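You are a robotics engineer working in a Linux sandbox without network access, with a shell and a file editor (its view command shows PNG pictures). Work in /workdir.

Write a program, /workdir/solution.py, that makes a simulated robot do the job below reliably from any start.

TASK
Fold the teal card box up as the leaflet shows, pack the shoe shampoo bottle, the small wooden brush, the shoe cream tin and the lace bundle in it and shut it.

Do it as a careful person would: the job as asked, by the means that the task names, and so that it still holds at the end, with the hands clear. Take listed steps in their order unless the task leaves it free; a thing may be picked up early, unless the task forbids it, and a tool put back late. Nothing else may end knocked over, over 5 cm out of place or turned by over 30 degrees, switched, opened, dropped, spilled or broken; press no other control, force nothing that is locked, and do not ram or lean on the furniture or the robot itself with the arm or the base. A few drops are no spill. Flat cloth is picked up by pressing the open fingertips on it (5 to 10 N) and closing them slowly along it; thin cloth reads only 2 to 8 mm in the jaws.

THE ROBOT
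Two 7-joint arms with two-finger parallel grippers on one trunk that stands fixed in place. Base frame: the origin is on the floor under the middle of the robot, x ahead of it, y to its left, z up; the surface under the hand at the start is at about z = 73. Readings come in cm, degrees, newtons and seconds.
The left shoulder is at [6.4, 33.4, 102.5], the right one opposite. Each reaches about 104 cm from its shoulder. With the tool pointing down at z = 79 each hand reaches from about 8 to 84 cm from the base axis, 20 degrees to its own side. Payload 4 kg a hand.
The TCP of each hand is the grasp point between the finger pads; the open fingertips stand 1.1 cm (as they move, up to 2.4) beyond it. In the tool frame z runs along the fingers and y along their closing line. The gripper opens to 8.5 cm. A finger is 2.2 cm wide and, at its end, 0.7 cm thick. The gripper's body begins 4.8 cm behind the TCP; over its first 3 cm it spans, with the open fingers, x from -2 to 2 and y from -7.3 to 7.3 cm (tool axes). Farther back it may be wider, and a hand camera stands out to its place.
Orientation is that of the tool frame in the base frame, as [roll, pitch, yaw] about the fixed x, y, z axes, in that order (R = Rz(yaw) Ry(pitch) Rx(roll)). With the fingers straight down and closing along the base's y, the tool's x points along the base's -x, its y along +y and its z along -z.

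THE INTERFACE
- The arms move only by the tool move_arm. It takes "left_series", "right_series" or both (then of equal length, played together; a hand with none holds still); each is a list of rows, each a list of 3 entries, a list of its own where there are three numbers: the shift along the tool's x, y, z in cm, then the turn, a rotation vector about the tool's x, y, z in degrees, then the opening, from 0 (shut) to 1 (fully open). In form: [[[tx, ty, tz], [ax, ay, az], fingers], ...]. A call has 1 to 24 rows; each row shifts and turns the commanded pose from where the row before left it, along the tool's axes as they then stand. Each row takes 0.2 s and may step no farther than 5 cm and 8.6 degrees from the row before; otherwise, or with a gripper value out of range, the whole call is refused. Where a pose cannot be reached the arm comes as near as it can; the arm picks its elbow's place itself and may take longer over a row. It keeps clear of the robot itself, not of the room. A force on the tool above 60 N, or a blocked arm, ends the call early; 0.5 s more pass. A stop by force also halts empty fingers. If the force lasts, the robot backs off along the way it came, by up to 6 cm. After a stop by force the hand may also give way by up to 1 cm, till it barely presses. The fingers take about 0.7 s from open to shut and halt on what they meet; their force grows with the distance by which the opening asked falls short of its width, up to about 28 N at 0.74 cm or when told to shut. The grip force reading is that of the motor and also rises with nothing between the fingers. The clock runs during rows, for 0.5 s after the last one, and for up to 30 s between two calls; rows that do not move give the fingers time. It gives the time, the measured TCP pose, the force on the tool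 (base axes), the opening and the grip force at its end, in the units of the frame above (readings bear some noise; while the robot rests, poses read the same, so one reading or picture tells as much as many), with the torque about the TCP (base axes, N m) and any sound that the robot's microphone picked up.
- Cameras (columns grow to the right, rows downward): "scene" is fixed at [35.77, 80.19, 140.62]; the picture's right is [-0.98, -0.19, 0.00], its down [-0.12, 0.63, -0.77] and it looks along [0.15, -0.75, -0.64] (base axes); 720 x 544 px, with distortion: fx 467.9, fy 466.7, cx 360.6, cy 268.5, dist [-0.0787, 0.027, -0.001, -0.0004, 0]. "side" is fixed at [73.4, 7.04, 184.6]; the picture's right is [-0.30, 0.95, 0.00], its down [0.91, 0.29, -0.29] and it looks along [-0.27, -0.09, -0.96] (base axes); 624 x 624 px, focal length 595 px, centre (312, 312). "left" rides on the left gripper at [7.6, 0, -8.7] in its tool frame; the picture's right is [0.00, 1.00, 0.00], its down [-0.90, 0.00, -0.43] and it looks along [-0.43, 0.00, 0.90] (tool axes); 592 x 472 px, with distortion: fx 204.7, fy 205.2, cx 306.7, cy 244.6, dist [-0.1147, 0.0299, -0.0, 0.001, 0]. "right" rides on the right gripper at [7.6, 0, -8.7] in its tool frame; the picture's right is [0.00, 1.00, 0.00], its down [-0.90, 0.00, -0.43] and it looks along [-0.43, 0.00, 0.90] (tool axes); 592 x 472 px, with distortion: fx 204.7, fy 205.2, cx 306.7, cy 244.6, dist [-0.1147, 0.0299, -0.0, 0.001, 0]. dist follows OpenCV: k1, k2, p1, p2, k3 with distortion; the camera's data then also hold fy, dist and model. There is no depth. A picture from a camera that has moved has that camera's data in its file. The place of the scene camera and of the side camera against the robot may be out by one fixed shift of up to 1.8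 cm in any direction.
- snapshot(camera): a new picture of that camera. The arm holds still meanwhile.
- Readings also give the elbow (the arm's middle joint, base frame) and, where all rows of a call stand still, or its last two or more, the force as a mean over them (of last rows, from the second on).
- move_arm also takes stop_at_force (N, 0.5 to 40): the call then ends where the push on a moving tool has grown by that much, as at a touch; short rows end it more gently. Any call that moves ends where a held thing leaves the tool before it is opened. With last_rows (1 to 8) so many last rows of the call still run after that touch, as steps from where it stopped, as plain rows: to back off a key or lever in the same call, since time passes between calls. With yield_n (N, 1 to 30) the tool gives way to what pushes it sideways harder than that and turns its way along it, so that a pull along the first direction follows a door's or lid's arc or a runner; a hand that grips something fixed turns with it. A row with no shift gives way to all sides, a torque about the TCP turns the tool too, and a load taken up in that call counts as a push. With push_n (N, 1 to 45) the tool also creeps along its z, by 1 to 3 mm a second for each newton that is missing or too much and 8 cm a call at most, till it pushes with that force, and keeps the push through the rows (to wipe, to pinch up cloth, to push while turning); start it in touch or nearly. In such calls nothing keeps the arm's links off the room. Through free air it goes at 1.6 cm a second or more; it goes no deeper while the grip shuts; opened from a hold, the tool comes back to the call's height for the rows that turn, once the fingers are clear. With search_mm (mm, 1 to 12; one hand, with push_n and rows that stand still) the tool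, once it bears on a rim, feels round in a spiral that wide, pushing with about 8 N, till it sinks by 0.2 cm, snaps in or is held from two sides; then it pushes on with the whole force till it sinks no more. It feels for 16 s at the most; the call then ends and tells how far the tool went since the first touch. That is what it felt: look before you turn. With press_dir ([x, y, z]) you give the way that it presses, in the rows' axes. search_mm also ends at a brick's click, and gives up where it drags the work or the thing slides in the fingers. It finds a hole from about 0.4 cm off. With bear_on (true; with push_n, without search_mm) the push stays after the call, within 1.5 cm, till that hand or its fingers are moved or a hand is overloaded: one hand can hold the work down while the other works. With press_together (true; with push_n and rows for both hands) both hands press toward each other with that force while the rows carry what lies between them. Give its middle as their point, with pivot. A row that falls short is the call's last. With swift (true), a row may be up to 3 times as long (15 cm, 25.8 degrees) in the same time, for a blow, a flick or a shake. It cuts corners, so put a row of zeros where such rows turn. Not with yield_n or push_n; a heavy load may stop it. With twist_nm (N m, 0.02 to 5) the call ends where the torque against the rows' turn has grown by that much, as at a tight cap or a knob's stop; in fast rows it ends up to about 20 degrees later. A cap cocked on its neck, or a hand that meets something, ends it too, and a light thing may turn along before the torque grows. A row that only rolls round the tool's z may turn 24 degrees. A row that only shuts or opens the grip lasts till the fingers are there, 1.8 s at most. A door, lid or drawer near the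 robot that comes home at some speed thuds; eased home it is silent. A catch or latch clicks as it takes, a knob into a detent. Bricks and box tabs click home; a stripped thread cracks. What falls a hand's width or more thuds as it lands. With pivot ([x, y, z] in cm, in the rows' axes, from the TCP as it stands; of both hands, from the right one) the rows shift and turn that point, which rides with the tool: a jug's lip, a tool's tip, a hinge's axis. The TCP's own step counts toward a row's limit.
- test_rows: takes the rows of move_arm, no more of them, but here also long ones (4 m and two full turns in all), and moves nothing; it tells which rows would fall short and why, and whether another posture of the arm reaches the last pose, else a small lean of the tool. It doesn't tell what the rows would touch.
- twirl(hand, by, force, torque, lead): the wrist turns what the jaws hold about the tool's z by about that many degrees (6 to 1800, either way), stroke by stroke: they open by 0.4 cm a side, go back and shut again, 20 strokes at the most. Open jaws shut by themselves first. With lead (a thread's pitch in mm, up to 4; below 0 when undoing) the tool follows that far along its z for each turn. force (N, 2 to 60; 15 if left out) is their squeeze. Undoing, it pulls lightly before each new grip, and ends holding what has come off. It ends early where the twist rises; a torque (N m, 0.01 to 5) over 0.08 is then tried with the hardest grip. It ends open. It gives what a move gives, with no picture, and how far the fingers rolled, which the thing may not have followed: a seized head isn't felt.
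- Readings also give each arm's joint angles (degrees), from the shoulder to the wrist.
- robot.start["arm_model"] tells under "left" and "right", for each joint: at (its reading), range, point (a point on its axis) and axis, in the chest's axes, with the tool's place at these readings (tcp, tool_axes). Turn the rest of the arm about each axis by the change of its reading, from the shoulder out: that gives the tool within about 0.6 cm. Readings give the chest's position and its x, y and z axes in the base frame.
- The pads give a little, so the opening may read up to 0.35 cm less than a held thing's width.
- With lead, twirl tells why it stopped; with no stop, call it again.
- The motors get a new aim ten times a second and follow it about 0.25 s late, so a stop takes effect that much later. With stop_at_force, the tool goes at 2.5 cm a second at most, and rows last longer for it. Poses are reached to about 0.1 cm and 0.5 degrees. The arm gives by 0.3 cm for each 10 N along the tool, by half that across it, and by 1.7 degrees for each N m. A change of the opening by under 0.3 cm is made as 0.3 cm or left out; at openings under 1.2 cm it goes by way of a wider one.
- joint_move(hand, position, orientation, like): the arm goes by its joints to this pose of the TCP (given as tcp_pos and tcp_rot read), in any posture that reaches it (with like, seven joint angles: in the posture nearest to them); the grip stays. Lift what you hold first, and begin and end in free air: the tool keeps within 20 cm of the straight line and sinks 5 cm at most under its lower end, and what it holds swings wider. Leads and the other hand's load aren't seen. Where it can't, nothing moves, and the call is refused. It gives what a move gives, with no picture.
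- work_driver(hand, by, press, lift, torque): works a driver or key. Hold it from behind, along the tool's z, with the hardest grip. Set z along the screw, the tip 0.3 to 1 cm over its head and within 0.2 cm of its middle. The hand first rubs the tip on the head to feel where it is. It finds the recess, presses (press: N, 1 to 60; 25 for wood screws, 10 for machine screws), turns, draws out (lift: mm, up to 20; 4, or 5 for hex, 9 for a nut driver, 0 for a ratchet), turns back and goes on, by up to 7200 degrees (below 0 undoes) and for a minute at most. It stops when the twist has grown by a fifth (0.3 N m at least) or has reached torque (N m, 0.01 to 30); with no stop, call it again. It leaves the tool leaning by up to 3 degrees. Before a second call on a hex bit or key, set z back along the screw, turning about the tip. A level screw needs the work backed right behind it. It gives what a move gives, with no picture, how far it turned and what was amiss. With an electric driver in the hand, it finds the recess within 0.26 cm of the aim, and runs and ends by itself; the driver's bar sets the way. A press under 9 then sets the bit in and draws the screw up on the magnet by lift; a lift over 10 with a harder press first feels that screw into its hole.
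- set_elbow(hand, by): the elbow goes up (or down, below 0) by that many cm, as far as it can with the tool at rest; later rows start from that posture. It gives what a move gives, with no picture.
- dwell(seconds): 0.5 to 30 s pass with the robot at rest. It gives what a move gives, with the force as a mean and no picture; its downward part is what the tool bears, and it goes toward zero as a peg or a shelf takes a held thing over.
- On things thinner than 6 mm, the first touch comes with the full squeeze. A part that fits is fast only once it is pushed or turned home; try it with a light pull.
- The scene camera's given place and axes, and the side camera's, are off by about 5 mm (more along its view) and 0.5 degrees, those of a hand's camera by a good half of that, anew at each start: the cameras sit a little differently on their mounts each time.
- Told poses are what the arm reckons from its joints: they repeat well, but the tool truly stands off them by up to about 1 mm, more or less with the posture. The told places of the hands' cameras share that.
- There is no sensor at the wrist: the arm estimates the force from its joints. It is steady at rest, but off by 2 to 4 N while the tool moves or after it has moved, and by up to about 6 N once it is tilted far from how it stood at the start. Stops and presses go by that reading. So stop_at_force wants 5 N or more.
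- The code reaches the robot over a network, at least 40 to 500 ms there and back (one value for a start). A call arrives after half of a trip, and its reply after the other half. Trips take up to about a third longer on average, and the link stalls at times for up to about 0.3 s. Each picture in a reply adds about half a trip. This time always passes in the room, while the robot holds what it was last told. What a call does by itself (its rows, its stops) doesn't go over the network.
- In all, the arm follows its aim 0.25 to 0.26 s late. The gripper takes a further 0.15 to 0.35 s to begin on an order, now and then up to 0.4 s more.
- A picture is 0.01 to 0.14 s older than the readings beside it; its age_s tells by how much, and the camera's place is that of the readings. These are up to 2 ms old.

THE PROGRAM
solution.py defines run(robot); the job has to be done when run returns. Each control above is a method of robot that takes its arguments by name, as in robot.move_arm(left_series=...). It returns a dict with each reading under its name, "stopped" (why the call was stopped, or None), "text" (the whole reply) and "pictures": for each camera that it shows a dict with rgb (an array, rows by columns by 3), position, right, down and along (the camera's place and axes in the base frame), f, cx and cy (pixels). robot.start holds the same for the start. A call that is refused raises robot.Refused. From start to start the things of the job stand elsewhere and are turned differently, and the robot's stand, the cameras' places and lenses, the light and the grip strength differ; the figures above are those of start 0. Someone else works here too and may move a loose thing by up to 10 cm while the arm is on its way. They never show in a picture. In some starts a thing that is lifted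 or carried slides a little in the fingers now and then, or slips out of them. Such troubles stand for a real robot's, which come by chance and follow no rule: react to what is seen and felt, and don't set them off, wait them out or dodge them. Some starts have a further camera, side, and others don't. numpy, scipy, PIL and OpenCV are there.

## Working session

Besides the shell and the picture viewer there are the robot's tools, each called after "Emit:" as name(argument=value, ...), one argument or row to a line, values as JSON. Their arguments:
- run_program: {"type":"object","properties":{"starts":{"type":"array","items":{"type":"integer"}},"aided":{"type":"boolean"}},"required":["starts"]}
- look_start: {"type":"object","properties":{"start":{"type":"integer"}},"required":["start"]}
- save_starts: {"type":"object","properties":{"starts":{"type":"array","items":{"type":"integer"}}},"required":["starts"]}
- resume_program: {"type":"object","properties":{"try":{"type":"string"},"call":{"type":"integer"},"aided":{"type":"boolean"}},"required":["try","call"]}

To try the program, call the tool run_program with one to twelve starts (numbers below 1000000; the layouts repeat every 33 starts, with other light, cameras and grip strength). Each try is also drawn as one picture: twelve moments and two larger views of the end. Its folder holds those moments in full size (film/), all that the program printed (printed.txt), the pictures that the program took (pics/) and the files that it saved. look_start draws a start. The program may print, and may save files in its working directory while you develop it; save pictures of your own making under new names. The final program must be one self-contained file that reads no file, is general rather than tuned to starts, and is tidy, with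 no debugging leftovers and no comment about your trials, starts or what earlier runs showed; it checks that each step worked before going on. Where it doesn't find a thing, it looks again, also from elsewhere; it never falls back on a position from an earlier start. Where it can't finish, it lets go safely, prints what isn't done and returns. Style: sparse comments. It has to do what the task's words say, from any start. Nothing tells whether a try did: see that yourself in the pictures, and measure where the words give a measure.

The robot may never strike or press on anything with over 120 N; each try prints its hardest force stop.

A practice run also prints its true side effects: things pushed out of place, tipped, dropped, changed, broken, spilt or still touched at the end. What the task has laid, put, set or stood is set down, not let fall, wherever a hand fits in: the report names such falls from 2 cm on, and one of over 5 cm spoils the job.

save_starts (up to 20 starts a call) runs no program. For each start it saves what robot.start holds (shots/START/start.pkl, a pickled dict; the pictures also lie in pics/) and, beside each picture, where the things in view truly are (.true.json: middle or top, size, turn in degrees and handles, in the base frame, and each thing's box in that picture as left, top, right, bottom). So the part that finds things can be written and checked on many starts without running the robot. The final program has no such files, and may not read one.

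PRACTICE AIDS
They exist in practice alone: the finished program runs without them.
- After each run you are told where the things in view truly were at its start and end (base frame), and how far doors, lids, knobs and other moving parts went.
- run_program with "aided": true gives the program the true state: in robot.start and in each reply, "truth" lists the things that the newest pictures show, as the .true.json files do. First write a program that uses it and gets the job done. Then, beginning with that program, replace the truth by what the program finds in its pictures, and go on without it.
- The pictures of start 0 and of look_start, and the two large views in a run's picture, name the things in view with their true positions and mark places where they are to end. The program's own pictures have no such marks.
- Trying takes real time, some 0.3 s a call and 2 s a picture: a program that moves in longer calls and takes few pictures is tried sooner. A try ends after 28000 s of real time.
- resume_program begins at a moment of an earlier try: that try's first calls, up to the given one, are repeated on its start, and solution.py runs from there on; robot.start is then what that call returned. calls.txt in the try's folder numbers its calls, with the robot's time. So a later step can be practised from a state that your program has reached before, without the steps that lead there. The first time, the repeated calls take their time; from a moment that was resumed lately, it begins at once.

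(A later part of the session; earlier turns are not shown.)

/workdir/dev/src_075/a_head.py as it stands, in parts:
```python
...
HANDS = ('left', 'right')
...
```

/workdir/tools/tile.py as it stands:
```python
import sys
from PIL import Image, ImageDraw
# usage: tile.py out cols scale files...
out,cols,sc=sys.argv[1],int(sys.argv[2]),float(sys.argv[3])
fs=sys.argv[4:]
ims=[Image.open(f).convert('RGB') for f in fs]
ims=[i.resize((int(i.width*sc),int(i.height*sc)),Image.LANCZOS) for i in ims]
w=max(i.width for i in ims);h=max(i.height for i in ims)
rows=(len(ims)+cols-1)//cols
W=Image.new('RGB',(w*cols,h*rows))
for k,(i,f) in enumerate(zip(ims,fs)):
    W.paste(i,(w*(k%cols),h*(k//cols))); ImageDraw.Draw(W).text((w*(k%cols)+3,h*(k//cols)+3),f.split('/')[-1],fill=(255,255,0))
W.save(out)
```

Emit:
resume_program(
  try="076_start251",
  call=228,
  aided=true,
)

```text
start 251: the program ran to its end; ended at 457 s after 3 calls; force stops 1, the hardest at 311 N; side effects: care box lid is still touched; picture: runs/078_start251/film.png
truly, at the start (base frame, cm): teal card box middle [61.3, 22.4, 73.1], turned 151.0 degrees; shoe shampoo bottle middle [84.5, -27.6, 74.4], turned -89.0 degrees; teal card box inside top [61.2, 22.3, 73.3], turned 151.0 degrees; small wooden brush middle [77.9, -27.6, 74.5], turned -94.0 degrees; shoe cream tin middle [70.9, -27.4, 74.4], turned -91.0 degrees; lace bundle middle [64.0, -27.3, 74.3], turned -87.0 degrees; teal card box back wall middle [55.4, 11.9, 73.1], turned to -0.0 degrees (shut 90.0, open 0.0); teal card box right back ear middle [44.2, 18.5, 73.1], turned to 0.0 degrees (shut 90.0, open 0.0); teal card box right side middle [49.9, 28.8, 73.1], turned to 0.0 degrees (shut 90.0, open 0.0); teal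 card box lid middle [49.8, 1.8, 73.1], turned to -0.0 degrees (shut 90.0, open 0.0); teal card box right lid wing middle [39.2, 7.3, 73.1], turned to 0.0 degrees (shut 90.0, open 0.0); teal card box lid flap middle [44.4, -7.9, 73.1], turned to 0.0 degrees (shut 90.0, open 0.0); teal card box left back ear middle [67.0, 5.8, 73.1], turned to 0.0 degrees (shut 90.0, open 0.0); teal card box left side middle [72.7, 16.1, 73.1], turned to -0.0 degrees (shut 90.0, open 0.0); teal card box left lid wing middle [60.1, -4.4, 73.1], turned to 0.0 degrees (shut 90.0, open 0.0); teal card box front wall middle [67.2, 33.0, 73.1], turned to -0.0 degrees (shut 90.0, open 0.0)
truly, at the end (base frame, cm): teal card box middle [47.4, 4.4, 73.2], turned -24.0 degrees; shoe shampoo bottle middle [84.5, -27.6, 74.4], turned -89.0 degrees; teal card box inside top [47.5, 4.6, 73.3], turned -24.0 degrees; small wooden brush middle [77.9, -27.6, 74.5], turned -94.0 degrees; shoe cream tin middle [70.9, -27.4, 74.4], turned -91.0 degrees; lace bundle middle [64.0, -27.3, 74.3], turned -87.0 degrees; teal card box lid middle [57.0, 26.0, 73.1], turned to 0.0 degrees (shut 90.0, open 0.0); teal card box left lid wing middle [46.8, 30.9, 74.8], turned to 45.8 degrees (shut 90.0, open 0.0); teal card box back wall middle [52.3, 15.5, 73.2], turned to -0.0 degrees (shut 90.0, open 0.0); teal card box lid flap middle [61.5, 36.2, 73.2], turned to 1.3 degrees (shut 90.0, open 0.0); teal card box left back ear middle [44.5, 15.8, 76.1], turned to 83.4 degrees (shut 90.0, open 0.0); teal card box right lid wing middle [68.1, 21.5, 73.2], turned to 0.7 degrees (shut 90.0, open 0.0); teal card box right back ear middle [58.2, 10.4, 76.1], turned to 71.0 degrees (shut 90.0, open 0.0); teal card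 box left side middle [38.1, 8.6, 76.1], turned to 88.9 degrees (shut 90.0, open 0.0); teal card box right side middle [56.8, 0.3, 76.1], turned to 88.7 degrees (shut 90.0, open 0.0); teal card box inner wall middle [44.0, -3.3, 76.2], turned to 99.6 degrees (shut 90.0, open 0.0)
truly, parts that move: teal card box back wall turns from 90 (shut) to 0 (open) degrees: -0 at the start, -0.1 to -0 on the way, -0 at the end; teal card box right back ear turns from 90 (shut) to 0 (open) degrees: 0 at the start, 0 to 84.3 on the way, 71 at the end; teal card box right side turns from 90 (shut) to 0 (open) degrees: 0 at the start, 0 to 88.8 on the way, 88.7 at the end; teal card box lid turns from 90 (shut) to 0 (open) degrees: -0 at the start, -0 to -0 on the way, 0 at the end; teal card box right lid wing turns from 90 (shut) to 0 (open) degrees: 0 at the start, 0 to 0.7 on the way, 0.7 at the end; teal card box lid flap turns from 90 (shut) to 0 (open) degrees: 0 at the start, 0 to 1.3 on the way, 1.3 at the end; teal card box left back ear turns from 90 (shut) to 0 (open) degrees: 0 at the start, 0 to 83.4 on the way, 83.4 at the end; teal card box left side turns from 90 (shut) to 0 (open) degrees: -0 at the start, -0 to 88.9 on the way, 88.9 at the end
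t: 455.7
left_tcp_pos: [45.65, 31.65, 78.46]
left_tcp_rot: [-179.6, 0.4, 89.1]
left_wrist_force: [-0.1, -1.1, -0.8]
left_mean force: [-4.63, -9.61, 1.57]
left_torque: [0.2, 0.06, 0.17]
left_width: 2.47
left_finger_force: 0.1
left_joint angles: [27.3, 39.7, 37.4, 116.1, -39.8, 38.0, -52.4]
left_elbow: [30.5, 21.11, 134.6]
right_tcp_pos: [54.65, 25.92, 75.84]
right_tcp_rot: [-177.8, 40.7, -89.4]
right_wrist_force: [0.5, 0.3, -0.6]
right_mean force: [6.19, -1.56, 37.27]
right_torque: [0.03, 0.14, -0.11]
right_width: 0.0
right_finger_force: 32.3
right_joint angles: [31.3, 66.4, -16.7, 66.7, -38.1,
455.7 stopped in row 3 (right hand): the force on the tool passed its limit at 311 N (the readings are from after the stop); the commanded pose is now the measured one []
  left [45.65, 31.65, 78.46] [-179.6, 0.4, 89.1] F [-0.1, -1.1, -0.8] T [0.2, 0.06, 0.17] w 2.47 [27.3, 39.7, 37.4, 116.1, -39.8, 38.0, -52.4] [30.5, 21.11, 134.6]
  right [54.65, 25.92, 75.84] [-177.8, 40.7, -89.4] F [0.5, 0.3, -0.6] T [0.03, 0.14, -0.11] w 0.0 [31.3, 66.4, -16.7, 66.7, -38.1, 26.5, -93.4] [39.19, -13.5, 119.5]
   box ([47.5, 4.4, 73.2], -24.0, 0); lid 0.0; left lid wing 45.8; back wall -0.1; lid flap 1.3; left back ear 83.4; right lid wing 0.7; right back ear 70.6; left side 88.9; right side 88.7; inner wall 99.6
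   box ([47.4, 4.4, 73.2], -24.0, 0); lid 0.0; left lid wing 45.8; back wall -0.0; lid flap 1.3; left back ear 83.4; right lid wing 0.7; right back ear 71.0; left side 88.9; right side 88.7; inner wall 99.6
```

```bash
cd /workdir && ls runs/076_start251/pics/*.png | sed 's/.*\///' | tr '\n' ' ' | cut -c600-3000; echo; sed -n 245,400p runs/076_start251/calls.txt | grep -n -E "snapshot|dwell|joint" | awk '{printf "%s %s %s; ", $1,$2,$4}'
```

```text
left.png 263_left.png 278_left.png 280_left.png 282_left.png 284_left.png 288_left.png 295_left.png 297_left.png 304_left.png 316_left.png 320_left.png 326_left.png 335_left.png 348_left.png 350_left.png 354_left.png 362_left.png 381_left.png 382_right.png 385_right.png 387_right.png 393_left.png 396_left.png 402_right.png 405_right.png 411_left.png 423_left.png 425_left.png 428_left.png 430_left.png 433_right.png 435_right.png 442_left.png 453_left.png 455_left.png 458_left.png 460_left.png 464_left.png 470_left.png 473_right.png 476_right.png 478_right.png 485_left.png 496_left.png 498_left.png 500_left.png 502_left.png 506_right.png 508_right.png 515_left.png 526_left.png 528_left.png 530_left.png 532_left.png 536_right.png 538_right.png 544_left.png 555_left.png 557_left.png 559_left.png 561_left.png 

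3:247 490.5 snapshot; 9:253 499.0 snapshot; 11:255 503.6 snapshot; 18:262 512.9 snapshot; 26:270 532.6 dwell; 29:273 537.9 snapshot; 30:274 540.2 joint_move; 33:277 544.8 snapshot; 39:283 552.4 snapshot; 47:291 566.5 snapshot; 56:300 588.0 dwell; 59:303 593.2 snapshot; 61:305 597.3 snapshot; 65:309 602.4 snapshot; 73:317 616.1 snapshot; 84:328 650.5 dwell; 90:334 666.1 snapshot; 91:335 666.4 snapshot; 94:338 673.8 snapshot; 96:340 677.3 snapshot; 102:346 688.1 snapshot; 104:348 690.6 snapshot; 110:354 699.9 snapshot; 113:357 705.6 snapshot; 119:363 715.5 snapshot; 130:374 737.1 snapshot; 132:376 739.5 snapshot; 135:379 746.1 snapshot; 137:381 748.8 snapshot; 140:384 757.5 snapshot; 142:386 760.6 snapshot; 148:392 770.9 snapshot; 
```

```bash
cd /workdir && P=runs/076_start251/pics; python3 tools/tile.py view/t.png 4 0.8 $P/295_left.png $P/316_left.png $P/320_left.png $P/348_left.png $P/350_left.png $P/354_left.png $P/381_left.png $P/382_right.png $P/393_left.png $P/396_left.png $P/402_right.png $P/411_left.png
```

```text
(no output)
```

View /workdir/view/t.png

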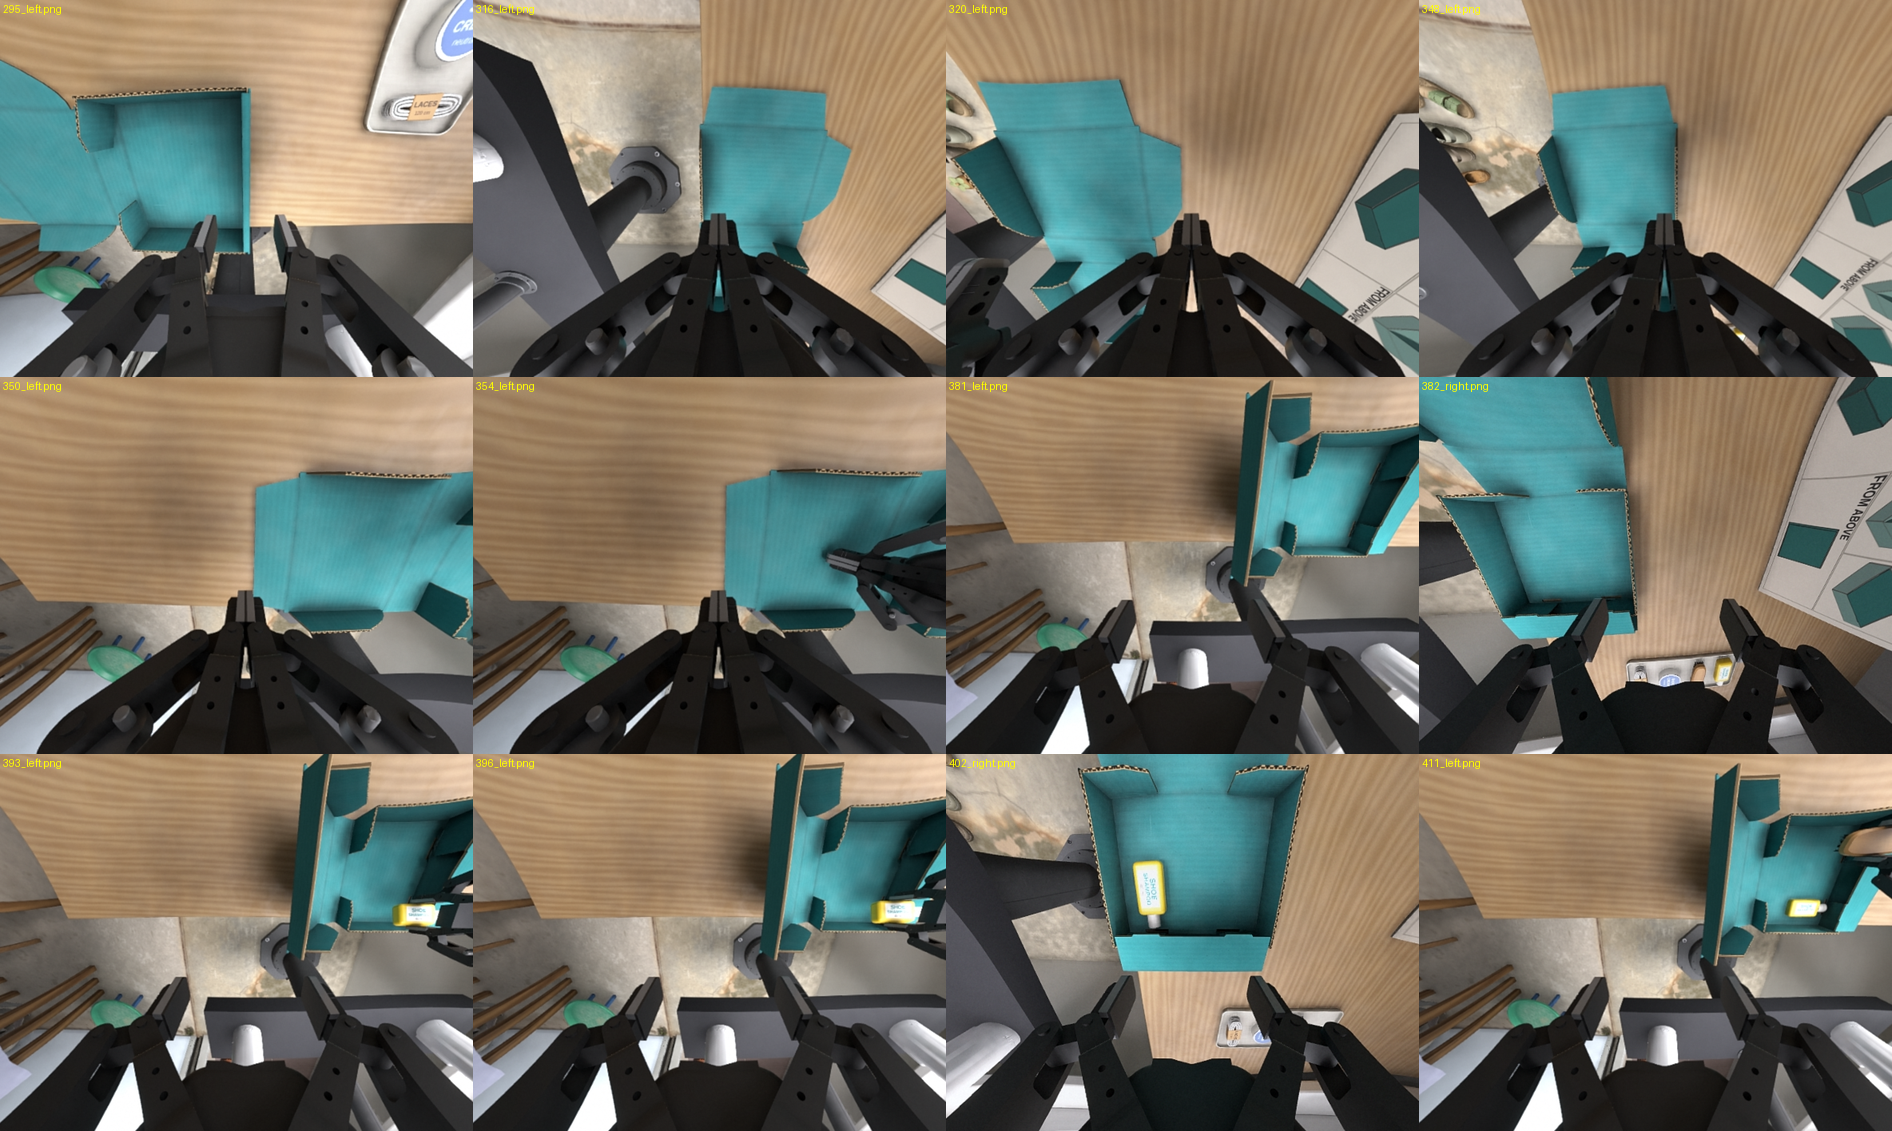

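```bash
cd /workdir && P=runs/076_start251/pics; ls runs/076_start251/film; python3 tools/tile.py view/t.png 3 1.0 $P/288_left.png $P/295_left.png $P/297_left.png $P/304_left.png $P/326_left.png $P/362_left.png; sed -n 244,262p runs/076_start251/calls.txt | tr '\n' ';'
```

```text
00_0s.png
01_47s.png
02_85s.png
03_127s.png
04_178s.png
05_254s.png
06_318s.png
07_446s.png
08_620s.png
09_766s.png
10_897s.png
11_1007s.png
244 485.1 s joint_move;245 486.9 s move_arm;246 490.3 s move_arm;247 490.5 s snapshot;248 491.8 s move_arm;249 493.6 s move_arm;250 495.7 s move_arm;251 497.2 s move_arm;252 498.8 s move_arm;253 499.0 s snapshot;254 503.4 s move_arm;255 503.6 s snapshot;256 505.3 s move_arm;257 507.1 s move_arm;258 508.6 s move_arm;259 509.8 s move_arm;260 511.1 s move_arm;261 512.6 s move_arm;262 512.9 s snapshot;
```

View /workdir/view/t.png

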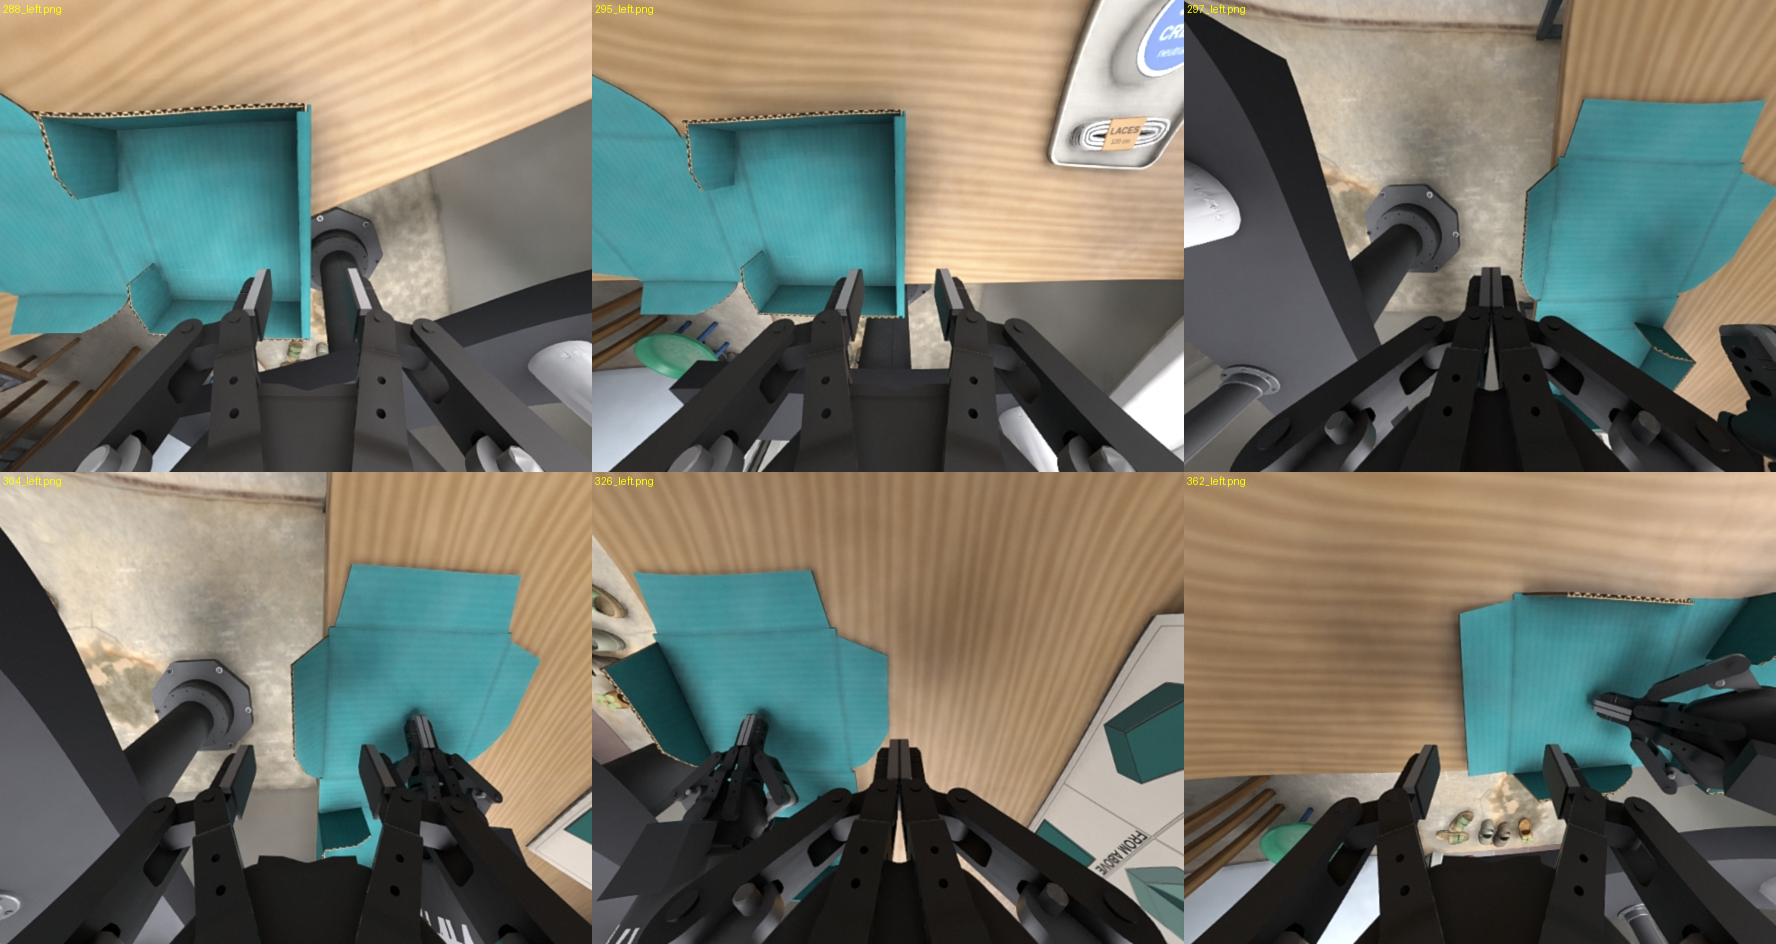

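```bash
cd /workdir && cat dev/trace.py dev/m2.py dev/mk.py; ls -d runs/*/trace.txt | wc -l; grep -h -o "heard[^|]*" runs/0[5-7]*/trace.txt | sed 's/[0-9.]\+/N/g' | cut -c1-80 | sort | uniq -c | sort -rn | head
```

```text
# ---- development tracer (never in the final program) ----
import sys, pickle, base64, time
LOG = open('trace.txt', 'w')
TRUE = {('side', -1): 'left side', ('side', 1): 'right side', ('ear', -1, -1): 'left front ear', ('ear', 1, -1): 'right front ear',
        ('ear', -1, 1): 'left back ear', ('ear', 1, 1): 'right back ear', 'front': 'front wall', 'top': 'wall top', 'inner': 'inner wall',
        'back': 'back wall', 'lid': 'lid', ('wing', -1): 'left lid wing', ('wing', 1): 'right lid wing', 'flap': 'lid flap'}
AB = dict(zip(TRUE, 'LS RS lfe rfe lbe rbe FW WT IW BW LID lw rw FL'.split()))
class Spy:
    def __init__(self, robot):
        self.r, self.start, self.Refused, self.n, self.t, self.truth = robot, robot.start, robot.Refused, FIRST, robot.start.get('t', 0), {}
        self.last = {}; self.job = None; self.see(robot.start)
    def see(self, reply):
        T = reply.get('truth') or []
        if isinstance(T, dict): T = T.get('things', [])
        self.now = {t['name'].replace('teal card box ', ''): t for t in T}
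        self.truth.update(self.now)
    def __getattr__(self, name):
        def call(**k):
            reply = getattr(self.r, name)(**k); self.n += 1; self.t = reply.get('t', self.t); self.see(reply)
            if name == 'joint_move': log('  jm %s %s' % (k['hand'], reply[k['hand'] + '_joint angles']))
            for line in reply.get('text', '').split('\n'):
                if line.startswith(('stopped in', 'heard')) or 'out of reach' in line: log('  ! ' + line[:200])
            return reply
        return call
def log(s):
    print('%d %.0f %s' % (SPY.n, SPY.t, s), file=LOG, flush=True)
def caller():
    f = sys._getframe(2)
    while f.f_code.co_name in ('go', 'travel', '_move', 'approach', '_look', '<lambda>'): f = f.f_back
    return '%s:%d' % (f.f_code.co_name, f.f_lineno)
def changes():
    out = ''
    for k, n in TRUE.items():
        if n in SPY.now and abs(SPY.now[n]['now'] - SPY.last.get(k, 0)) > 1.5:
            SPY.last[k] = SPY.now[n]['now']; out += ' %s=%.0f' % (AB[k], SPY.last[k])
    b = SPY.now.get('teal card box')
    if b:
        v = np.array([*b['centre'], b['yaw'] / 4, b['tilt'] / 4])
        if abs(v - SPY.last.get('box', 0)).max() > 0.25:
            SPY.last['box'] = v; out += ' [%.1f %.1f %.1f y%.0f t%.0f]' % (*b['centre'], b['yaw'], b['tilt'])
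    return out
def true_yaw():
    d = SPY.now; b = d['teal card box']; c = np.array(b['centre'][:2]); ys = []
    for n, off in (('front wall', 90), ('back wall', -90), ('left side', 180), ('right side', 0)):
        if n in d:
            v = np.array(d[n]['pivot'][:2]) - c; ys.append(wrap(math.degrees(math.atan2(v[1], v[0])) + off - b['yaw']))
    return b['yaw'] + (0.7 * np.mean(ys) if ys else 0)
_move0, _look0, _att0, _view0 = Arms.move, Bench.look, Bench.attempt, Bench.view
def _move(self, paths, *a, **k):
    who = caller()
    try: _move0(self, paths, *a, **k)
    finally:
        s = ''; box = SPY.job.box if SPY.job and SPY.job.box else Frame(0, 0, 0)
        for h in HANDS:
            F = self.force(h) @ box.axes
            if h in paths or abs(F).max() > 45:
                s += ' %s(%.1f %.1f %.2f|%.0f %.0f %.0f|w%.1f)' % (h[0], *box.local(self.actual(h).tip), *F, self.width(h))
        log(who + s + changes())
_plan0 = Arms.plan
def _plan(self, stages, height):
    r = _plan0(self, stages, height)
    if r[1] < 2.3 or len(stages) > 1: log('  plan %s gap %.1f' % ([''.join(h[0] for h in g) for g in stages], r[1]))
    return r
Arms.plan = _plan
LOOKS = []
def _look(self, *hands, **k):
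    who = caller(); before = self.box; n0 = SPY.n; t0 = time.process_time()
    try:
        r = _look0(self, *hands, **k)
    except Trouble:
        log('LOOK FAILED %s %s' % (who, changes())); raise
    finally:
        LOOKS.append(dict(n=n0, hands=hands, k={a: b for a, b in k.items() if a != 'earlier'}, box=(*before.origin[:2], before.yaw, dict(before.folds)), cor=dict(self.corrections), latched=self.latched, truth=SPY.now))
        pickle.dump(LOOKS, open('looks.pkl', 'wb'))
    b = self.box; s = ''
    if 'teal card box' in SPY.now:
        s = 'err %.2f %.2f %.1f' % (*(b.origin[:2] - SPY.now['teal card box']['centre'][:2]), wrap(b.yaw - true_yaw()))
        s += ''.join(' %s%+.0f' % (AB[p], b.folds[p] - SPY.now[n]['now']) for p, n in TRUE.items() if n in SPY.now and abs(b.folds[p] - SPY.now[n]['now']) > 2.5)
    log('LOOK %s %s seen %.0f sh %.2f wr %.3f db %.2f %s cpu%.1f' % (who, (hands or 'x')[0][0], b.seen, b.share, b.wrong, b.doubt, s, time.process_time() - t0))
    return r
def state(job):
    d = {k: v for k, v in vars(job).items() if k not in ('robot', 'arms', 'box', 'tray', 'goods')}
    d['goods'] = {k: v and (*v.origin[:2], v.yaw, v.length, v.width, v.tumbled) for k, v in job.goods.items()}
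    d['box'] = job.box and (*job.box.origin[:2], job.box.yaw, job.box.folds); d['tray'] = job.tray and (*job.tray.origin[:2], job.tray.yaw)
    d['aim'] = {h: vars(p) for h, p in job.arms.aim.items()}
    return d
STATES = {}; FAILS = []; MAXFAIL = 4
class Enough(Exception): pass
def _att(self, what, action, done, *a, **k):
    def act(count):
        STATES[SPY.n] = pickle.loads(pickle.dumps(state(self))); pickle.dump(STATES, open('states.pkl', 'wb'))
        log('== %s %d j3 %s' % (what, count, [round(self.arms.read[h + '_joint angles'][2]) for h in HANDS]))
        if count and 'straight' not in what:
            FAILS.append(what)
            if len(FAILS) > MAXFAIL: raise Enough(what)
        return action(count)
    return _att0(self, what, act, done, *a, **k)
Arms.move, Bench.look, Bench.attempt = _move, _look, _att
def spied(robot, cls):
    global SPY
    SPY = Spy(robot); job = SPY.job = cls(SPY)
    if RESUME:
        d = pickle.loads(base64.b64decode(RESUME))
        job.arms.aim = {h: Pose(**v) for h, v in d.pop('aim').items()}
        job.goods = {k: v and Place(*v) for k, v in d.pop('goods', {}).items()}
        job.box, job.tray = Box(*d.pop('box')), Frame(*d.pop('tray')); vars(job).update(d)
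    return job
def finish(job):
    STATES[SPY.n] = state(job); pickle.dump(STATES, open('states.pkl', 'wb')); print('end', SPY.n, SPY.t, FAILS)
_spot0 = Packer.spot
def _spot(self, goods, near, radius, *a):
    t0 = time.process_time(); _spot0(self, goods, near, radius, *a); s = ''
    for g in goods:
        f, t = self.goods[g.name], SPY.now.get(g.name); s += ' ' + g.name.split()[-1]
        if f: s += (' sc%.2f' % f.score if hasattr(f, 'score') else ' LUMP %.1fx%.1f' % (f.length, f.width)) + (' in(%.1f %.1f)' % tuple(self.box.local(f.origin)[:2]) if self.packed(g) else '')
        else: s += ' NONE'
        if t and f: s += ' err(%.1f %.1f %.0f)' % (*Frame(*t['centre'][:2], t['yaw']).local(f.origin)[:2], wrap(2 * (f.yaw - t['yaw'])) / 2)
        if t and (not f or t['tilt'] > 3): s += ' TRUE %s t%.0f' % (t['centre'], t['tilt'])
    log('SPOT' + s + ' cpu%.1f' % (time.process_time() - t0))
Packer.spot = _spot


def run(robot):
    job = spied(robot, Packer)
    try:
        if not RESUME: job.survey()
        if job.box.folds['back'] < 20: job.fold()
        job.fill()
        job.close()
    except (Trouble, Enough) as e:
        print('GAVE UP', e)
    finish(job)
    job.leave(); job.arms.picture('scene'); log('END' + changes())
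#!/usr/bin/env python3
"""mk.py main.py [run_folder call] -> solution.py with tracer"""
import sys,glob,pickle,base64,py_compile
s=''.join(open(f).read() for f in sorted(glob.glob('/workdir/src/[a-y]_*.py')))
first,res=0,''
if len(sys.argv)>2:
    first=int(sys.argv[3]); res=base64.b64encode(pickle.dumps(pickle.load(open(glob.glob('/workdir/runs/%s*/states.pkl'%sys.argv[2])[0],'rb'))[first])).decode()
s+='FIRST=%d\nRESUME=%r\n'%(first,res)+open('/workdir/dev/trace.py').read()+open(sys.argv[1]).read()
open('/workdir/solution.py','w').write(s); py_compile.compile('/workdir/solution.py',doraise=True); print('built')
66
     19 heard: click, click
      1 heard: thud
```

View /workdir/runs/076_start251/film/08_620s.png

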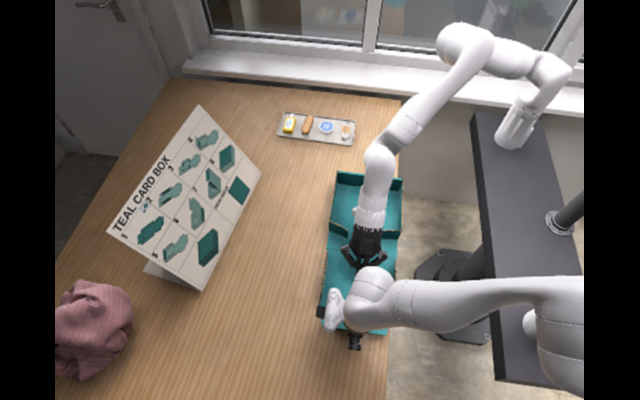

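```bash
cd /workdir && for f in runs/0[4-7]*/trace.txt; do if grep -q "heard: click" $f && grep -q " IW=" $f; then echo "$f: $(awk '/heard: click/{p=1} p' $f | grep -E " (IW|WT|FW)=" | sed -E 's/^([0-9]+) [0-9]+ ([a-z_]+):[0-9]+.*\)( .*)/\1 \2\3/; s/\[.*//; s/ (LS|RS|lfe|rfe|lbe|rbe|BW|LID|lw|rw|FL)=-?[0-9]+//g' | tr '\n' ';' | cut -c1-330)"; fi; done | tail -32
```

```text
runs/040_start9/trace.txt: 244 roll_front WT=80 IW=99;257 slide IW=100 ;258 slide WT=78;
runs/042_start3/trace.txt: 170 roll_front WT=87 IW=94 ;181 slide WT=84;207 bend_over IW=95;
runs/045_start15/trace.txt: 177 roll_front WT=82 IW=98;189 slide IW=99 ;190 slide WT=80;
runs/047_start35/trace.txt: 185 roll_front WT=81 IW=98 ;198 slide IW=100 ;199 slide WT=79;
runs/047_start46/trace.txt: 191 roll_front WT=82 IW=97 ;204 slide IW=99 ;205 slide WT=80;
runs/047_start53/trace.txt: 279 roll_front WT=83 IW=97;289 slide IW=98;293 slide WT=81;
runs/048_start37/trace.txt: 173 roll_front elb;184 slide WT=85;268 inspect IW=94;
runs/048_start40/trace.txt: 177 roll_front elb;188 slide WT=85 IW=95 ;
runs/048_start41/trace.txt: 173 roll_front elb;186 slide WT=83;
runs/048_start60/trace.txt: 177 roll_front WT=82 IW=97 ;190 slide IW=99 ;191 slide WT=80;
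runs/050_start38/trace.txt: 168 roll_front WT=84 IW=96 ;182 slide WT=81 IW=98;
runs/050_start39/trace.txt: 209 hold WT=81 IW=100;222 slide WT=79;
runs/050_start41/trace.txt: 173 roll_front elb;185 slide WT=79 IW=100;
runs/050_start60/trace.txt: 179 roll_front WT=82 IW=98 ;189 slide IW=100;193 slide WT=79;
runs/051_start66/trace.txt: 166 roll_front WT=89 IW=90 ;177 slide IW=92 ;178 slide WT=87;
runs/051_start70/trace.txt: 172 roll_front WT=84 IW=96;183 slide WT=82 IW=98;
runs/051_start76/trace.txt: 170 roll_front WT=85 IW=95;184 slide WT=83;
runs/051_start78/trace.txt: 173 hold WT=84 IW=95 ;197 slide IW=97 ;198 slide WT=82;239 slide IW=99;376 crease_lid WT=80;
runs/051_start94/trace.txt: 177 roll_front WT=84 IW=96 ;190 slide IW=98 ;191 slide WT=81;
runs/069_start75/trace.txt: 194 roll_front WT=84 IW=95;
runs/070_start78/trace.txt: 175 roll_front WT=82 IW=98;
runs/071_start80/trace.txt: 307 roll_front WT=80 IW=99;
runs/072_start153/trace.txt: 
```

```bash
cd /workdir && cat > dev/p2.py <<'EOF'


def parts(r, seen={}):
    T = r.get('truth') or []
    if isinstance(T, dict): T = T.get('things', [])
    print('  ', r.get('t'), '; '.join('%s %s' % (t['name'][14:] or 'box', t.get('now', (t['centre'], t.get('yaw'), t.get('tilt')))) for t in T if t['name'] == 'teal card box' or any(k in t['name'] for k in ('front', 'top', 'inner'))))
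def run(robot):
    parts(robot.start)
    for c in ('scene', 'side', 'left'): parts(robot.snapshot(camera=c))
    for _ in range(2):
        robot.dwell(seconds=20); parts(robot.snapshot(camera='left'))
EOF
cat src/a_head.py dev/p2.py > solution.py
```

```text
(no output)
```

Emit:
resume_program(
  try="076_start251",
  call=253,
  aided=true,
)

```text
start 251: the program ran to its end; ended at 542 s after 7 calls; force stops 1, the hardest at 311 N; side effects: none; picture: runs/079_start251/film.png
truly, at the start (base frame, cm): teal card box middle [61.3, 22.4, 73.1], turned 151.0 degrees; shoe shampoo bottle middle [84.5, -27.6, 74.4], turned -89.0 degrees; teal card box inside top [61.2, 22.3, 73.3], turned 151.0 degrees; small wooden brush middle [77.9, -27.6, 74.5], turned -94.0 degrees; shoe cream tin middle [70.9, -27.4, 74.4], turned -91.0 degrees; lace bundle middle [64.0, -27.3, 74.3], turned -87.0 degrees; teal card box back wall middle [55.4, 11.9, 73.1], turned to -0.0 degrees (shut 90.0, open 0.0); teal card box right back ear middle [44.2, 18.5, 73.1], turned to 0.0 degrees (shut 90.0, open 0.0); teal card box right side middle [49.9, 28.8, 73.1], turned to 0.0 degrees (shut 90.0, open 0.0); teal card box lid middle [49.8, 1.8, 73.1], turned to -0.0 degrees (shut 90.0, open 0.0); teal card box right lid wing middle [39.2, 7.3, 73.1], turned to 0.0 degrees (shut 90.0, open 0.0); teal card box lid flap middle [44.4, -7.9, 73.1], turned to 0.0 degrees (shut 90.0, open 0.0); teal card box left back ear middle [67.0, 5.8, 73.1], turned to 0.0 degrees (shut 90.0, open 0.0); teal card box left side middle [72.7, 16.1, 73.1], turned to -0.0 degrees (shut 90.0, open 0.0); teal card box left lid wing middle [60.1, -4.4, 73.1], turned to 0.0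 degrees (shut 90.0, open 0.0); teal card box front wall middle [67.2, 33.0, 73.1], turned to -0.0 degrees (shut 90.0, open 0.0)
truly, at the end (base frame, cm): teal card box middle [54.5, 4.0, 73.2], turned 0.0 degrees; shoe shampoo bottle middle [84.5, -27.6, 74.4], turned -89.0 degrees; teal card box inside top [54.5, 4.2, 73.3], turned 0.0 degrees; small wooden brush middle [77.9, -27.6, 74.5], turned -94.0 degrees; shoe cream tin middle [70.9, -27.4, 74.4], turned -91.0 degrees; lace bundle middle [64.0, -27.3, 74.3], turned -87.0 degrees; teal card box wall top middle [54.5, -4.8, 79.0], turned to 77.8 degrees (shut 90.0, open 0.0); teal card box inner wall middle [54.5, -4.5, 76.2], turned to 101.3 degrees (shut 90.0, open 0.0); teal card box front wall middle [54.5, -5.2, 76.1], turned to 89.6 degrees (shut 90.0, open 0.0); teal card box left side middle [44.3, 4.0, 76.1], turned to 88.9 degrees (shut 90.0, open 0.0); teal card box right side middle [64.7, 4.0, 76.1], turned to 88.7 degrees (shut 90.0, open 0.0); teal card box left back ear middle [47.2, 13.2, 76.1], turned to 83.4 degrees (shut 90.0, open 0.0); teal card box right back ear middle [61.9, 13.8, 76.1], turned to 71.1 degrees (shut 90.0, open 0.0); teal card box back wall middle [54.4, 16.1, 73.1], turned to -0.0 degrees (shut 90.0, open 0.0); cream goods tray middle [74.5, -27.5, 73.6], turned -91.0 degrees; teal card box lid middle [54.4, 27.6, 73.1], turned to 0.0 degrees (shut 90.0, open 0.0)
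truly, parts that move: teal card box back wall turns from 90 (shut) to 0 (open) degrees: -0 at the start, -0.1 to -0 on the way, -0 at the end; teal card box right back ear turns from 90 (shut) to 0 (open) degrees: 0 at the start, 0 to 84.3 on the way, 71.1 at the end; teal card box right side turns from 90 (shut) to 0 (open) degrees: 0 at the start, 0 to 88.8 on the way, 88.7 at the end; teal card box lid turns from 90 (shut) to 0 (open) degrees: -0 at the start, -0 to -0 on the way, 0 at the end; teal card box right lid wing turns from 90 (shut) to 0 (open) degrees: 0 at the start, 0 to 0.7 on the way, 0.7 at the end; teal card box lid flap turns from 90 (shut) to 0 (open) degrees: 0 at the start, 0 to 1.3 on the way, 1.3 at the end; teal card box left back ear turns from 90 (shut) to 0 (open) degrees: 0 at the start, 0 to 83.4 on the way, 83.4 at the end; teal card box left side turns from 90 (shut) to 0 (open) degrees: -0 at the start, -0 to 88.9 on the way, 88.9 at the end
   499.0 box ([54.5, 4.0, 73.2], 0.0, 0); wall top 77.8; inner wall 101.3; front wall 89.6
   None box ([54.5, 4.0, 73.2], 0.0, 0); wall top 77.8; inner wall 101.3; front wall 89.6
   None box ([54.5, 4.0, 73.2], 0.0, 0); wall top 77.8; inner wall 101.3; front wall 89.6
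   None box ([54.5, 4.0, 73.2], 0.0, 0); wall top 77.8; inner wall 101.3; front wall 89.6
   None box ([54.5, 4.0, 73.2], 0.0, 0); wall top 77.8; inner wall 101.3; front wall 89.6
   None box ([54.5, 4.0, 73.2], 0.0, 0); wall top 77.8; inner wall 101.3; front wall 89.6
```

```bash
cd /workdir && cat > dev/p2.py <<'EOF'


def parts(r, seen={}):
    T = r.get('truth') or []
    if isinstance(T, dict): T = T.get('things', [])
    print('  ', r.get('t'), '; '.join('%s %s' % (t['name'][14:] or 'box', t.get('now', (t['centre'], t.get('yaw'), t.get('tilt')))) for t in T if t['name'] == 'teal card box' or any(k in t['name'] for k in ('front', 'top', 'inner'))))
def run(robot):
    for c in ('scene', 'side'): parts(robot.snapshot(camera=c))
EOF
cat src/a_head.py dev/p2.py > solution.py; sed -n 262,320p runs/076_start251/calls.txt | awk '{printf "%s %s %s; ", $1,$2,substr($4,1,4)}'
```

```text
262 512.9 snap; 263 514.2 move; 264 515.3 move; 265 518.9 move; 266 521.0 move; 267 522.3 move; 268 525.8 move; 269 526.8 move; 270 532.6 dwel; 271 535.5 move; 272 537.6 move; 273 537.9 snap; 274 540.2 join; 275 542.8 move; 276 544.5 move; 277 544.8 snap; 278 546.5 move; 279 548.3 move; 280 549.8 move; 281 551.0 move; 282 552.1 move; 283 552.4 snap; 284 554.1 move; 285 555.2 move; 286 557.4 move; 287 559.7 move; 288 562.8 move; 289 564.5 move; 290 566.3 move; 291 566.5 snap; 292 567.8 move; 293 569.0 move; 294 572.5 move; 295 574.6 move; 296 576.0 move; 297 579.5 move; 298 581.2 move; 299 582.2 move; 300 588.0 dwel; 301 591.0 move; 302 593.0 move; 303 593.2 snap; 304 597.1 move; 305 597.3 snap; 306 599.0 move; 307 600.8 move; 308 602.1 move; 309 602.4 snap; 310 604.1 move; 311 605.3 move; 312 607.4 move; 313 609.3 move; 314 612.5 move; 315 614.0 move; 316 615.7 move; 317 616.1 snap; 318 618.2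 move; 319 620.1 move; 320 623.8 move; 
```

Emit:
resume_program(
  try="076_start251",
  call=283,
  aided=true,
)

```text
start 251: the program ran to its end; ended at 553 s after 2 calls; force stops 0; side effects: care box lid is still touched; picture: runs/080_start251/film.png
truly, at the start (base frame, cm): teal card box middle [61.3, 22.4, 73.1], turned 151.0 degrees; shoe shampoo bottle middle [84.5, -27.6, 74.4], turned -89.0 degrees; teal card box inside top [61.2, 22.3, 73.3], turned 151.0 degrees; small wooden brush middle [77.9, -27.6, 74.5], turned -94.0 degrees; shoe cream tin middle [70.9, -27.4, 74.4], turned -91.0 degrees; lace bundle middle [64.0, -27.3, 74.3], turned -87.0 degrees; teal card box back wall middle [55.4, 11.9, 73.1], turned to -0.0 degrees (shut 90.0, open 0.0); teal card box right back ear middle [44.2, 18.5, 73.1], turned to 0.0 degrees (shut 90.0, open 0.0); teal card box right side middle [49.9, 28.8, 73.1], turned to 0.0 degrees (shut 90.0, open 0.0); teal card box lid middle [49.8, 1.8, 73.1], turned to -0.0 degrees (shut 90.0, open 0.0); teal card box right lid wing middle [39.2, 7.3, 73.1], turned to 0.0 degrees (shut 90.0, open 0.0); teal card box lid flap middle [44.4, -7.9, 73.1], turned to 0.0 degrees (shut 90.0, open 0.0); teal card box left back ear middle [67.0, 5.8, 73.1], turned to 0.0 degrees (shut 90.0, open 0.0); teal card box left side middle [72.7, 16.1, 73.1], turned to -0.0 degrees (shut 90.0, open 0.0); teal card box left lid wing middle [60.1, -4.4, 73.1], turned to 0.0 degrees (shut 90.0, open 0.0); teal card box front wall middle [67.2, 33.0, 73.1], turned to -0.0 degrees (shut 90.0, open 0.0)
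truly, at the end (base frame, cm): teal card box middle [53.2, 3.9, 73.2], turned -1.0 degrees; shoe shampoo bottle middle [84.5, -27.6, 74.4], turned -89.0 degrees; small wooden brush middle [77.9, -27.6, 74.5], turned -94.0 degrees; shoe cream tin middle [70.9, -27.4, 74.4], turned -91.0 degrees; lace bundle middle [64.0, -27.3, 74.3], turned -87.0 degrees; teal card box lid middle [53.8, 27.5, 73.1], turned to 0.0 degrees (shut 90.0, open 0.0); teal card box left lid wing middle [44.3, 28.1, 75.4], turned to 95.0 degrees (shut 90.0, open 0.0); teal card box back wall middle [53.5, 15.9, 73.1], turned to -0.0 degrees (shut 90.0, open 0.0); teal card box right lid wing middle [65.8, 27.5, 73.2], turned to 0.7 degrees (shut 90.0, open 0.0); teal card box lid flap middle [54.1, 38.6, 73.2], turned to 1.2 degrees (shut 90.0, open 0.0); teal card box right back ear middle [60.9, 13.4, 76.1], turned to 71.2 degrees (shut 90.0, open 0.0); teal card box left back ear middle [46.2, 13.2, 76.1], turned to 83.4 degrees (shut 90.0, open 0.0); teal card box left side middle [43.0, 4.1, 76.1], turned to 88.9 degrees (shut 90.0, open 0.0); teal card box right side middle [63.5, 3.6, 76.1], turned to 88.7 degrees (shut 90.0, open 0.0); teal card box inner wall middle [53.0, -4.6, 76.2], turned to 101.3 degrees (shut 90.0, open 0.0); teal card box wall top middle [53.0, -5.0, 79.0], turned to 77.8 degrees (shut 90.0, open 0.0)
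truly, parts that move: teal card box back wall turns from 90 (shut) to 0 (open) degrees: -0 at the start, -0 to -0 on the way, -0 at the end; teal card box right back ear turns from 90 (shut) to 0 (open) degrees: 0 at the start, 0 to 71.2 on the way, 71.2 at the end; teal card box right side turns from 90 (shut) to 0 (open) degrees: 0 at the start, 0 to 88.7 on the way, 88.7 at the end; teal card box lid turns from 90 (shut) to 0 (open) degrees: -0 at the start, -0 to -0 on the way, 0 at the end; teal card box right lid wing turns from 90 (shut) to 0 (open) degrees: 0 at the start, 0 to 0.7 on the way, 0.7 at the end; teal card box lid flap turns from 90 (shut) to 0 (open) degrees: 0 at the start, 0 to 1.3 on the way, 1.2 at the end; teal card box left back ear turns from 90 (shut) to 0 (open) degrees: 0 at the start, 0 to 83.4 on the way, 83.4 at the end; teal card box left side turns from 90 (shut) to 0 (open) degrees: -0 at the start, -0 to 88.9 on the way, 88.9 at the end
   None box ([53.2, 3.9, 73.2], -1.0, 0); inner wall 101.3
   None box ([53.2, 3.9, 73.2], -1.0, 0); inner wall 101.3
```

Emit:
resume_program(
  try="076_start251",
  call=317,
  aided=true,
)

```text
start 251: the program ran to its end; ended at 617 s after 2 calls; force stops 0; side effects: care box lid is still touched; picture: runs/081_start251/film.png
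truly, at the start (base frame, cm): teal card box middle [61.3, 22.4, 73.1], turned 151.0 degrees; shoe shampoo bottle middle [84.5, -27.6, 74.4], turned -89.0 degrees; teal card box inside top [61.2, 22.3, 73.3], turned 151.0 degrees; small wooden brush middle [77.9, -27.6, 74.5], turned -94.0 degrees; shoe cream tin middle [70.9, -27.4, 74.4], turned -91.0 degrees; lace bundle middle [64.0, -27.3, 74.3], turned -87.0 degrees; teal card box back wall middle [55.4, 11.9, 73.1], turned to -0.0 degrees (shut 90.0, open 0.0); teal card box right back ear middle [44.2, 18.5, 73.1], turned to 0.0 degrees (shut 90.0, open 0.0); teal card box right side middle [49.9, 28.8, 73.1], turned to 0.0 degrees (shut 90.0, open 0.0); teal card box lid middle [49.8, 1.8, 73.1], turned to -0.0 degrees (shut 90.0, open 0.0); teal card box right lid wing middle [39.2, 7.3, 73.1], turned to 0.0 degrees (shut 90.0, open 0.0); teal card box lid flap middle [44.4, -7.9, 73.1], turned to 0.0 degrees (shut 90.0, open 0.0); teal card box left back ear middle [67.0, 5.8, 73.1], turned to 0.0 degrees (shut 90.0, open 0.0); teal card box left side middle [72.7, 16.1, 73.1], turned to -0.0 degrees (shut 90.0, open 0.0); teal card box left lid wing middle [60.1, -4.4, 73.1], turned to 0.0 degrees (shut 90.0, open 0.0); teal card box front wall middle [67.2, 33.0, 73.1], turned to -0.0 degrees (shut 90.0, open 0.0)
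truly, at the end (base frame, cm): teal card box middle [54.0, 3.9, 73.2], turned 1.0 degrees; shoe shampoo bottle middle [84.5, -27.6, 74.4], turned -89.0 degrees; teal card box inside top [54.0, 4.0, 73.3], turned 1.0 degrees; small wooden brush middle [77.9, -27.6, 74.5], turned -94.0 degrees; shoe cream tin middle [70.9, -27.4, 74.4], turned -91.0 degrees; lace bundle middle [64.0, -27.3, 74.3], turned -87.0 degrees; teal card box lid middle [53.8, 27.5, 73.1], turned to 0.0 degrees (shut 90.0, open 0.0); teal card box left lid wing middle [44.3, 27.8, 75.4], turned to 95.0 degrees (shut 90.0, open 0.0); teal card box right lid wing middle [63.2, 27.9, 75.4], turned to 95.3 degrees (shut 90.0, open 0.0); teal card box lid flap middle [53.7, 38.4, 74.1], turned to 21.7 degrees (shut 90.0, open 0.0); teal card box back wall middle [53.9, 15.9, 73.1], turned to -0.0 degrees (shut 90.0, open 0.0); teal card box right back ear middle [61.3, 13.7, 76.1], turned to 71.3 degrees (shut 90.0, open 0.0); teal card box left back ear middle [46.6, 13.0, 76.1], turned to 83.4 degrees (shut 90.0, open 0.0); teal card box left side middle [43.8, 3.8, 76.1], turned to 88.9 degrees (shut 90.0, open 0.0); teal card box right side middle [64.2, 4.0, 76.1], turned to 88.7 degrees (shut 90.0, open 0.0); teal card box inner wall middle [54.0, -4.6, 76.2], turned to 101.4 degrees (shut 90.0, open 0.0)
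truly, parts that move: teal card box back wall turns from 90 (shut) to 0 (open) degrees: -0 at the start, -0.1 to -0 on the way, -0 at the end; teal card box right back ear turns from 90 (shut) to 0 (open) degrees: 0 at the start, 0 to 71.3 on the way, 71.3 at the end; teal card box right side turns from 90 (shut) to 0 (open) degrees: 0 at the start, 0 to 88.7 on the way, 88.7 at the end; teal card box lid turns from 90 (shut) to 0 (open) degrees: -0 at the start, -0 to -0 on the way, 0 at the end; teal card box right lid wing turns from 90 (shut) to 0 (open) degrees: 0 at the start, 0 to 161.5 on the way, 95.3 at the end; teal card box lid flap turns from 90 (shut) to 0 (open) degrees: 0 at the start, 0 to 50.1 on the way, 21.7 at the end; teal card box left back ear turns from 90 (shut) to 0 (open) degrees: 0 at the start, 0 to 83.4 on the way, 83.4 at the end; teal card box left side turns from 90 (shut) to 0 (open) degrees: -0 at the start, -0 to 88.9 on the way, 88.9 at the end
   None box ([54.0, 3.9, 73.2], 1.0, 0); inner wall 101.4
   None box ([54.0, 3.9, 73.2], 1.0, 0); inner wall 101.4
```

```bash
cd /workdir && sed -n 318,336p runs/076_start251/calls.txt | awk '{printf "%s %s %s; ", $1,$2,substr($4,1,4)}'; cat > dev/p2.py <<'EOF'


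def parts(r, seen={}):
    T = r.get('truth') or []
    if isinstance(T, dict): T = T.get('things', [])
    print('  ', r.get('t'), '; '.join('%s %s' % (t['name'][14:] or 'box', t.get('now', (t['centre'], t.get('yaw'), t.get('tilt')))) for t in T if t['name'] == 'teal card box' or any(k in t['name'] for k in ('front', 'top', 'inner'))))
def run(robot):
    r = robot.start
    print([l for l in r.get('text', '').splitlines() if 'heard' in l])
    for h in HANDS: print(' ', h, r[h + '_tcp_pos'], r[h + '_tcp_rot'], 'F', r[h + '_wrist_force'], 'T', r[h + '_torque'])
    for c in ('scene', 'side', 'right'): parts(robot.snapshot(camera=c))
EOF
cat src/a_head.py dev/p2.py > solution.py
```

```text
318 618.2 move; 319 620.1 move; 320 623.8 move; 321 625.7 move; 322 629.0 move; 323 631.3 move; 324 632.9 move; 325 634.0 move; 326 639.6 move; 327 644.8 move; 328 650.5 dwel; 329 655.6 move; 330 657.2 move; 331 658.6 move; 332 664.1 move; 333 665.8 move; 334 666.1 snap; 335 666.4 snap; 336 670.4 move; 
```

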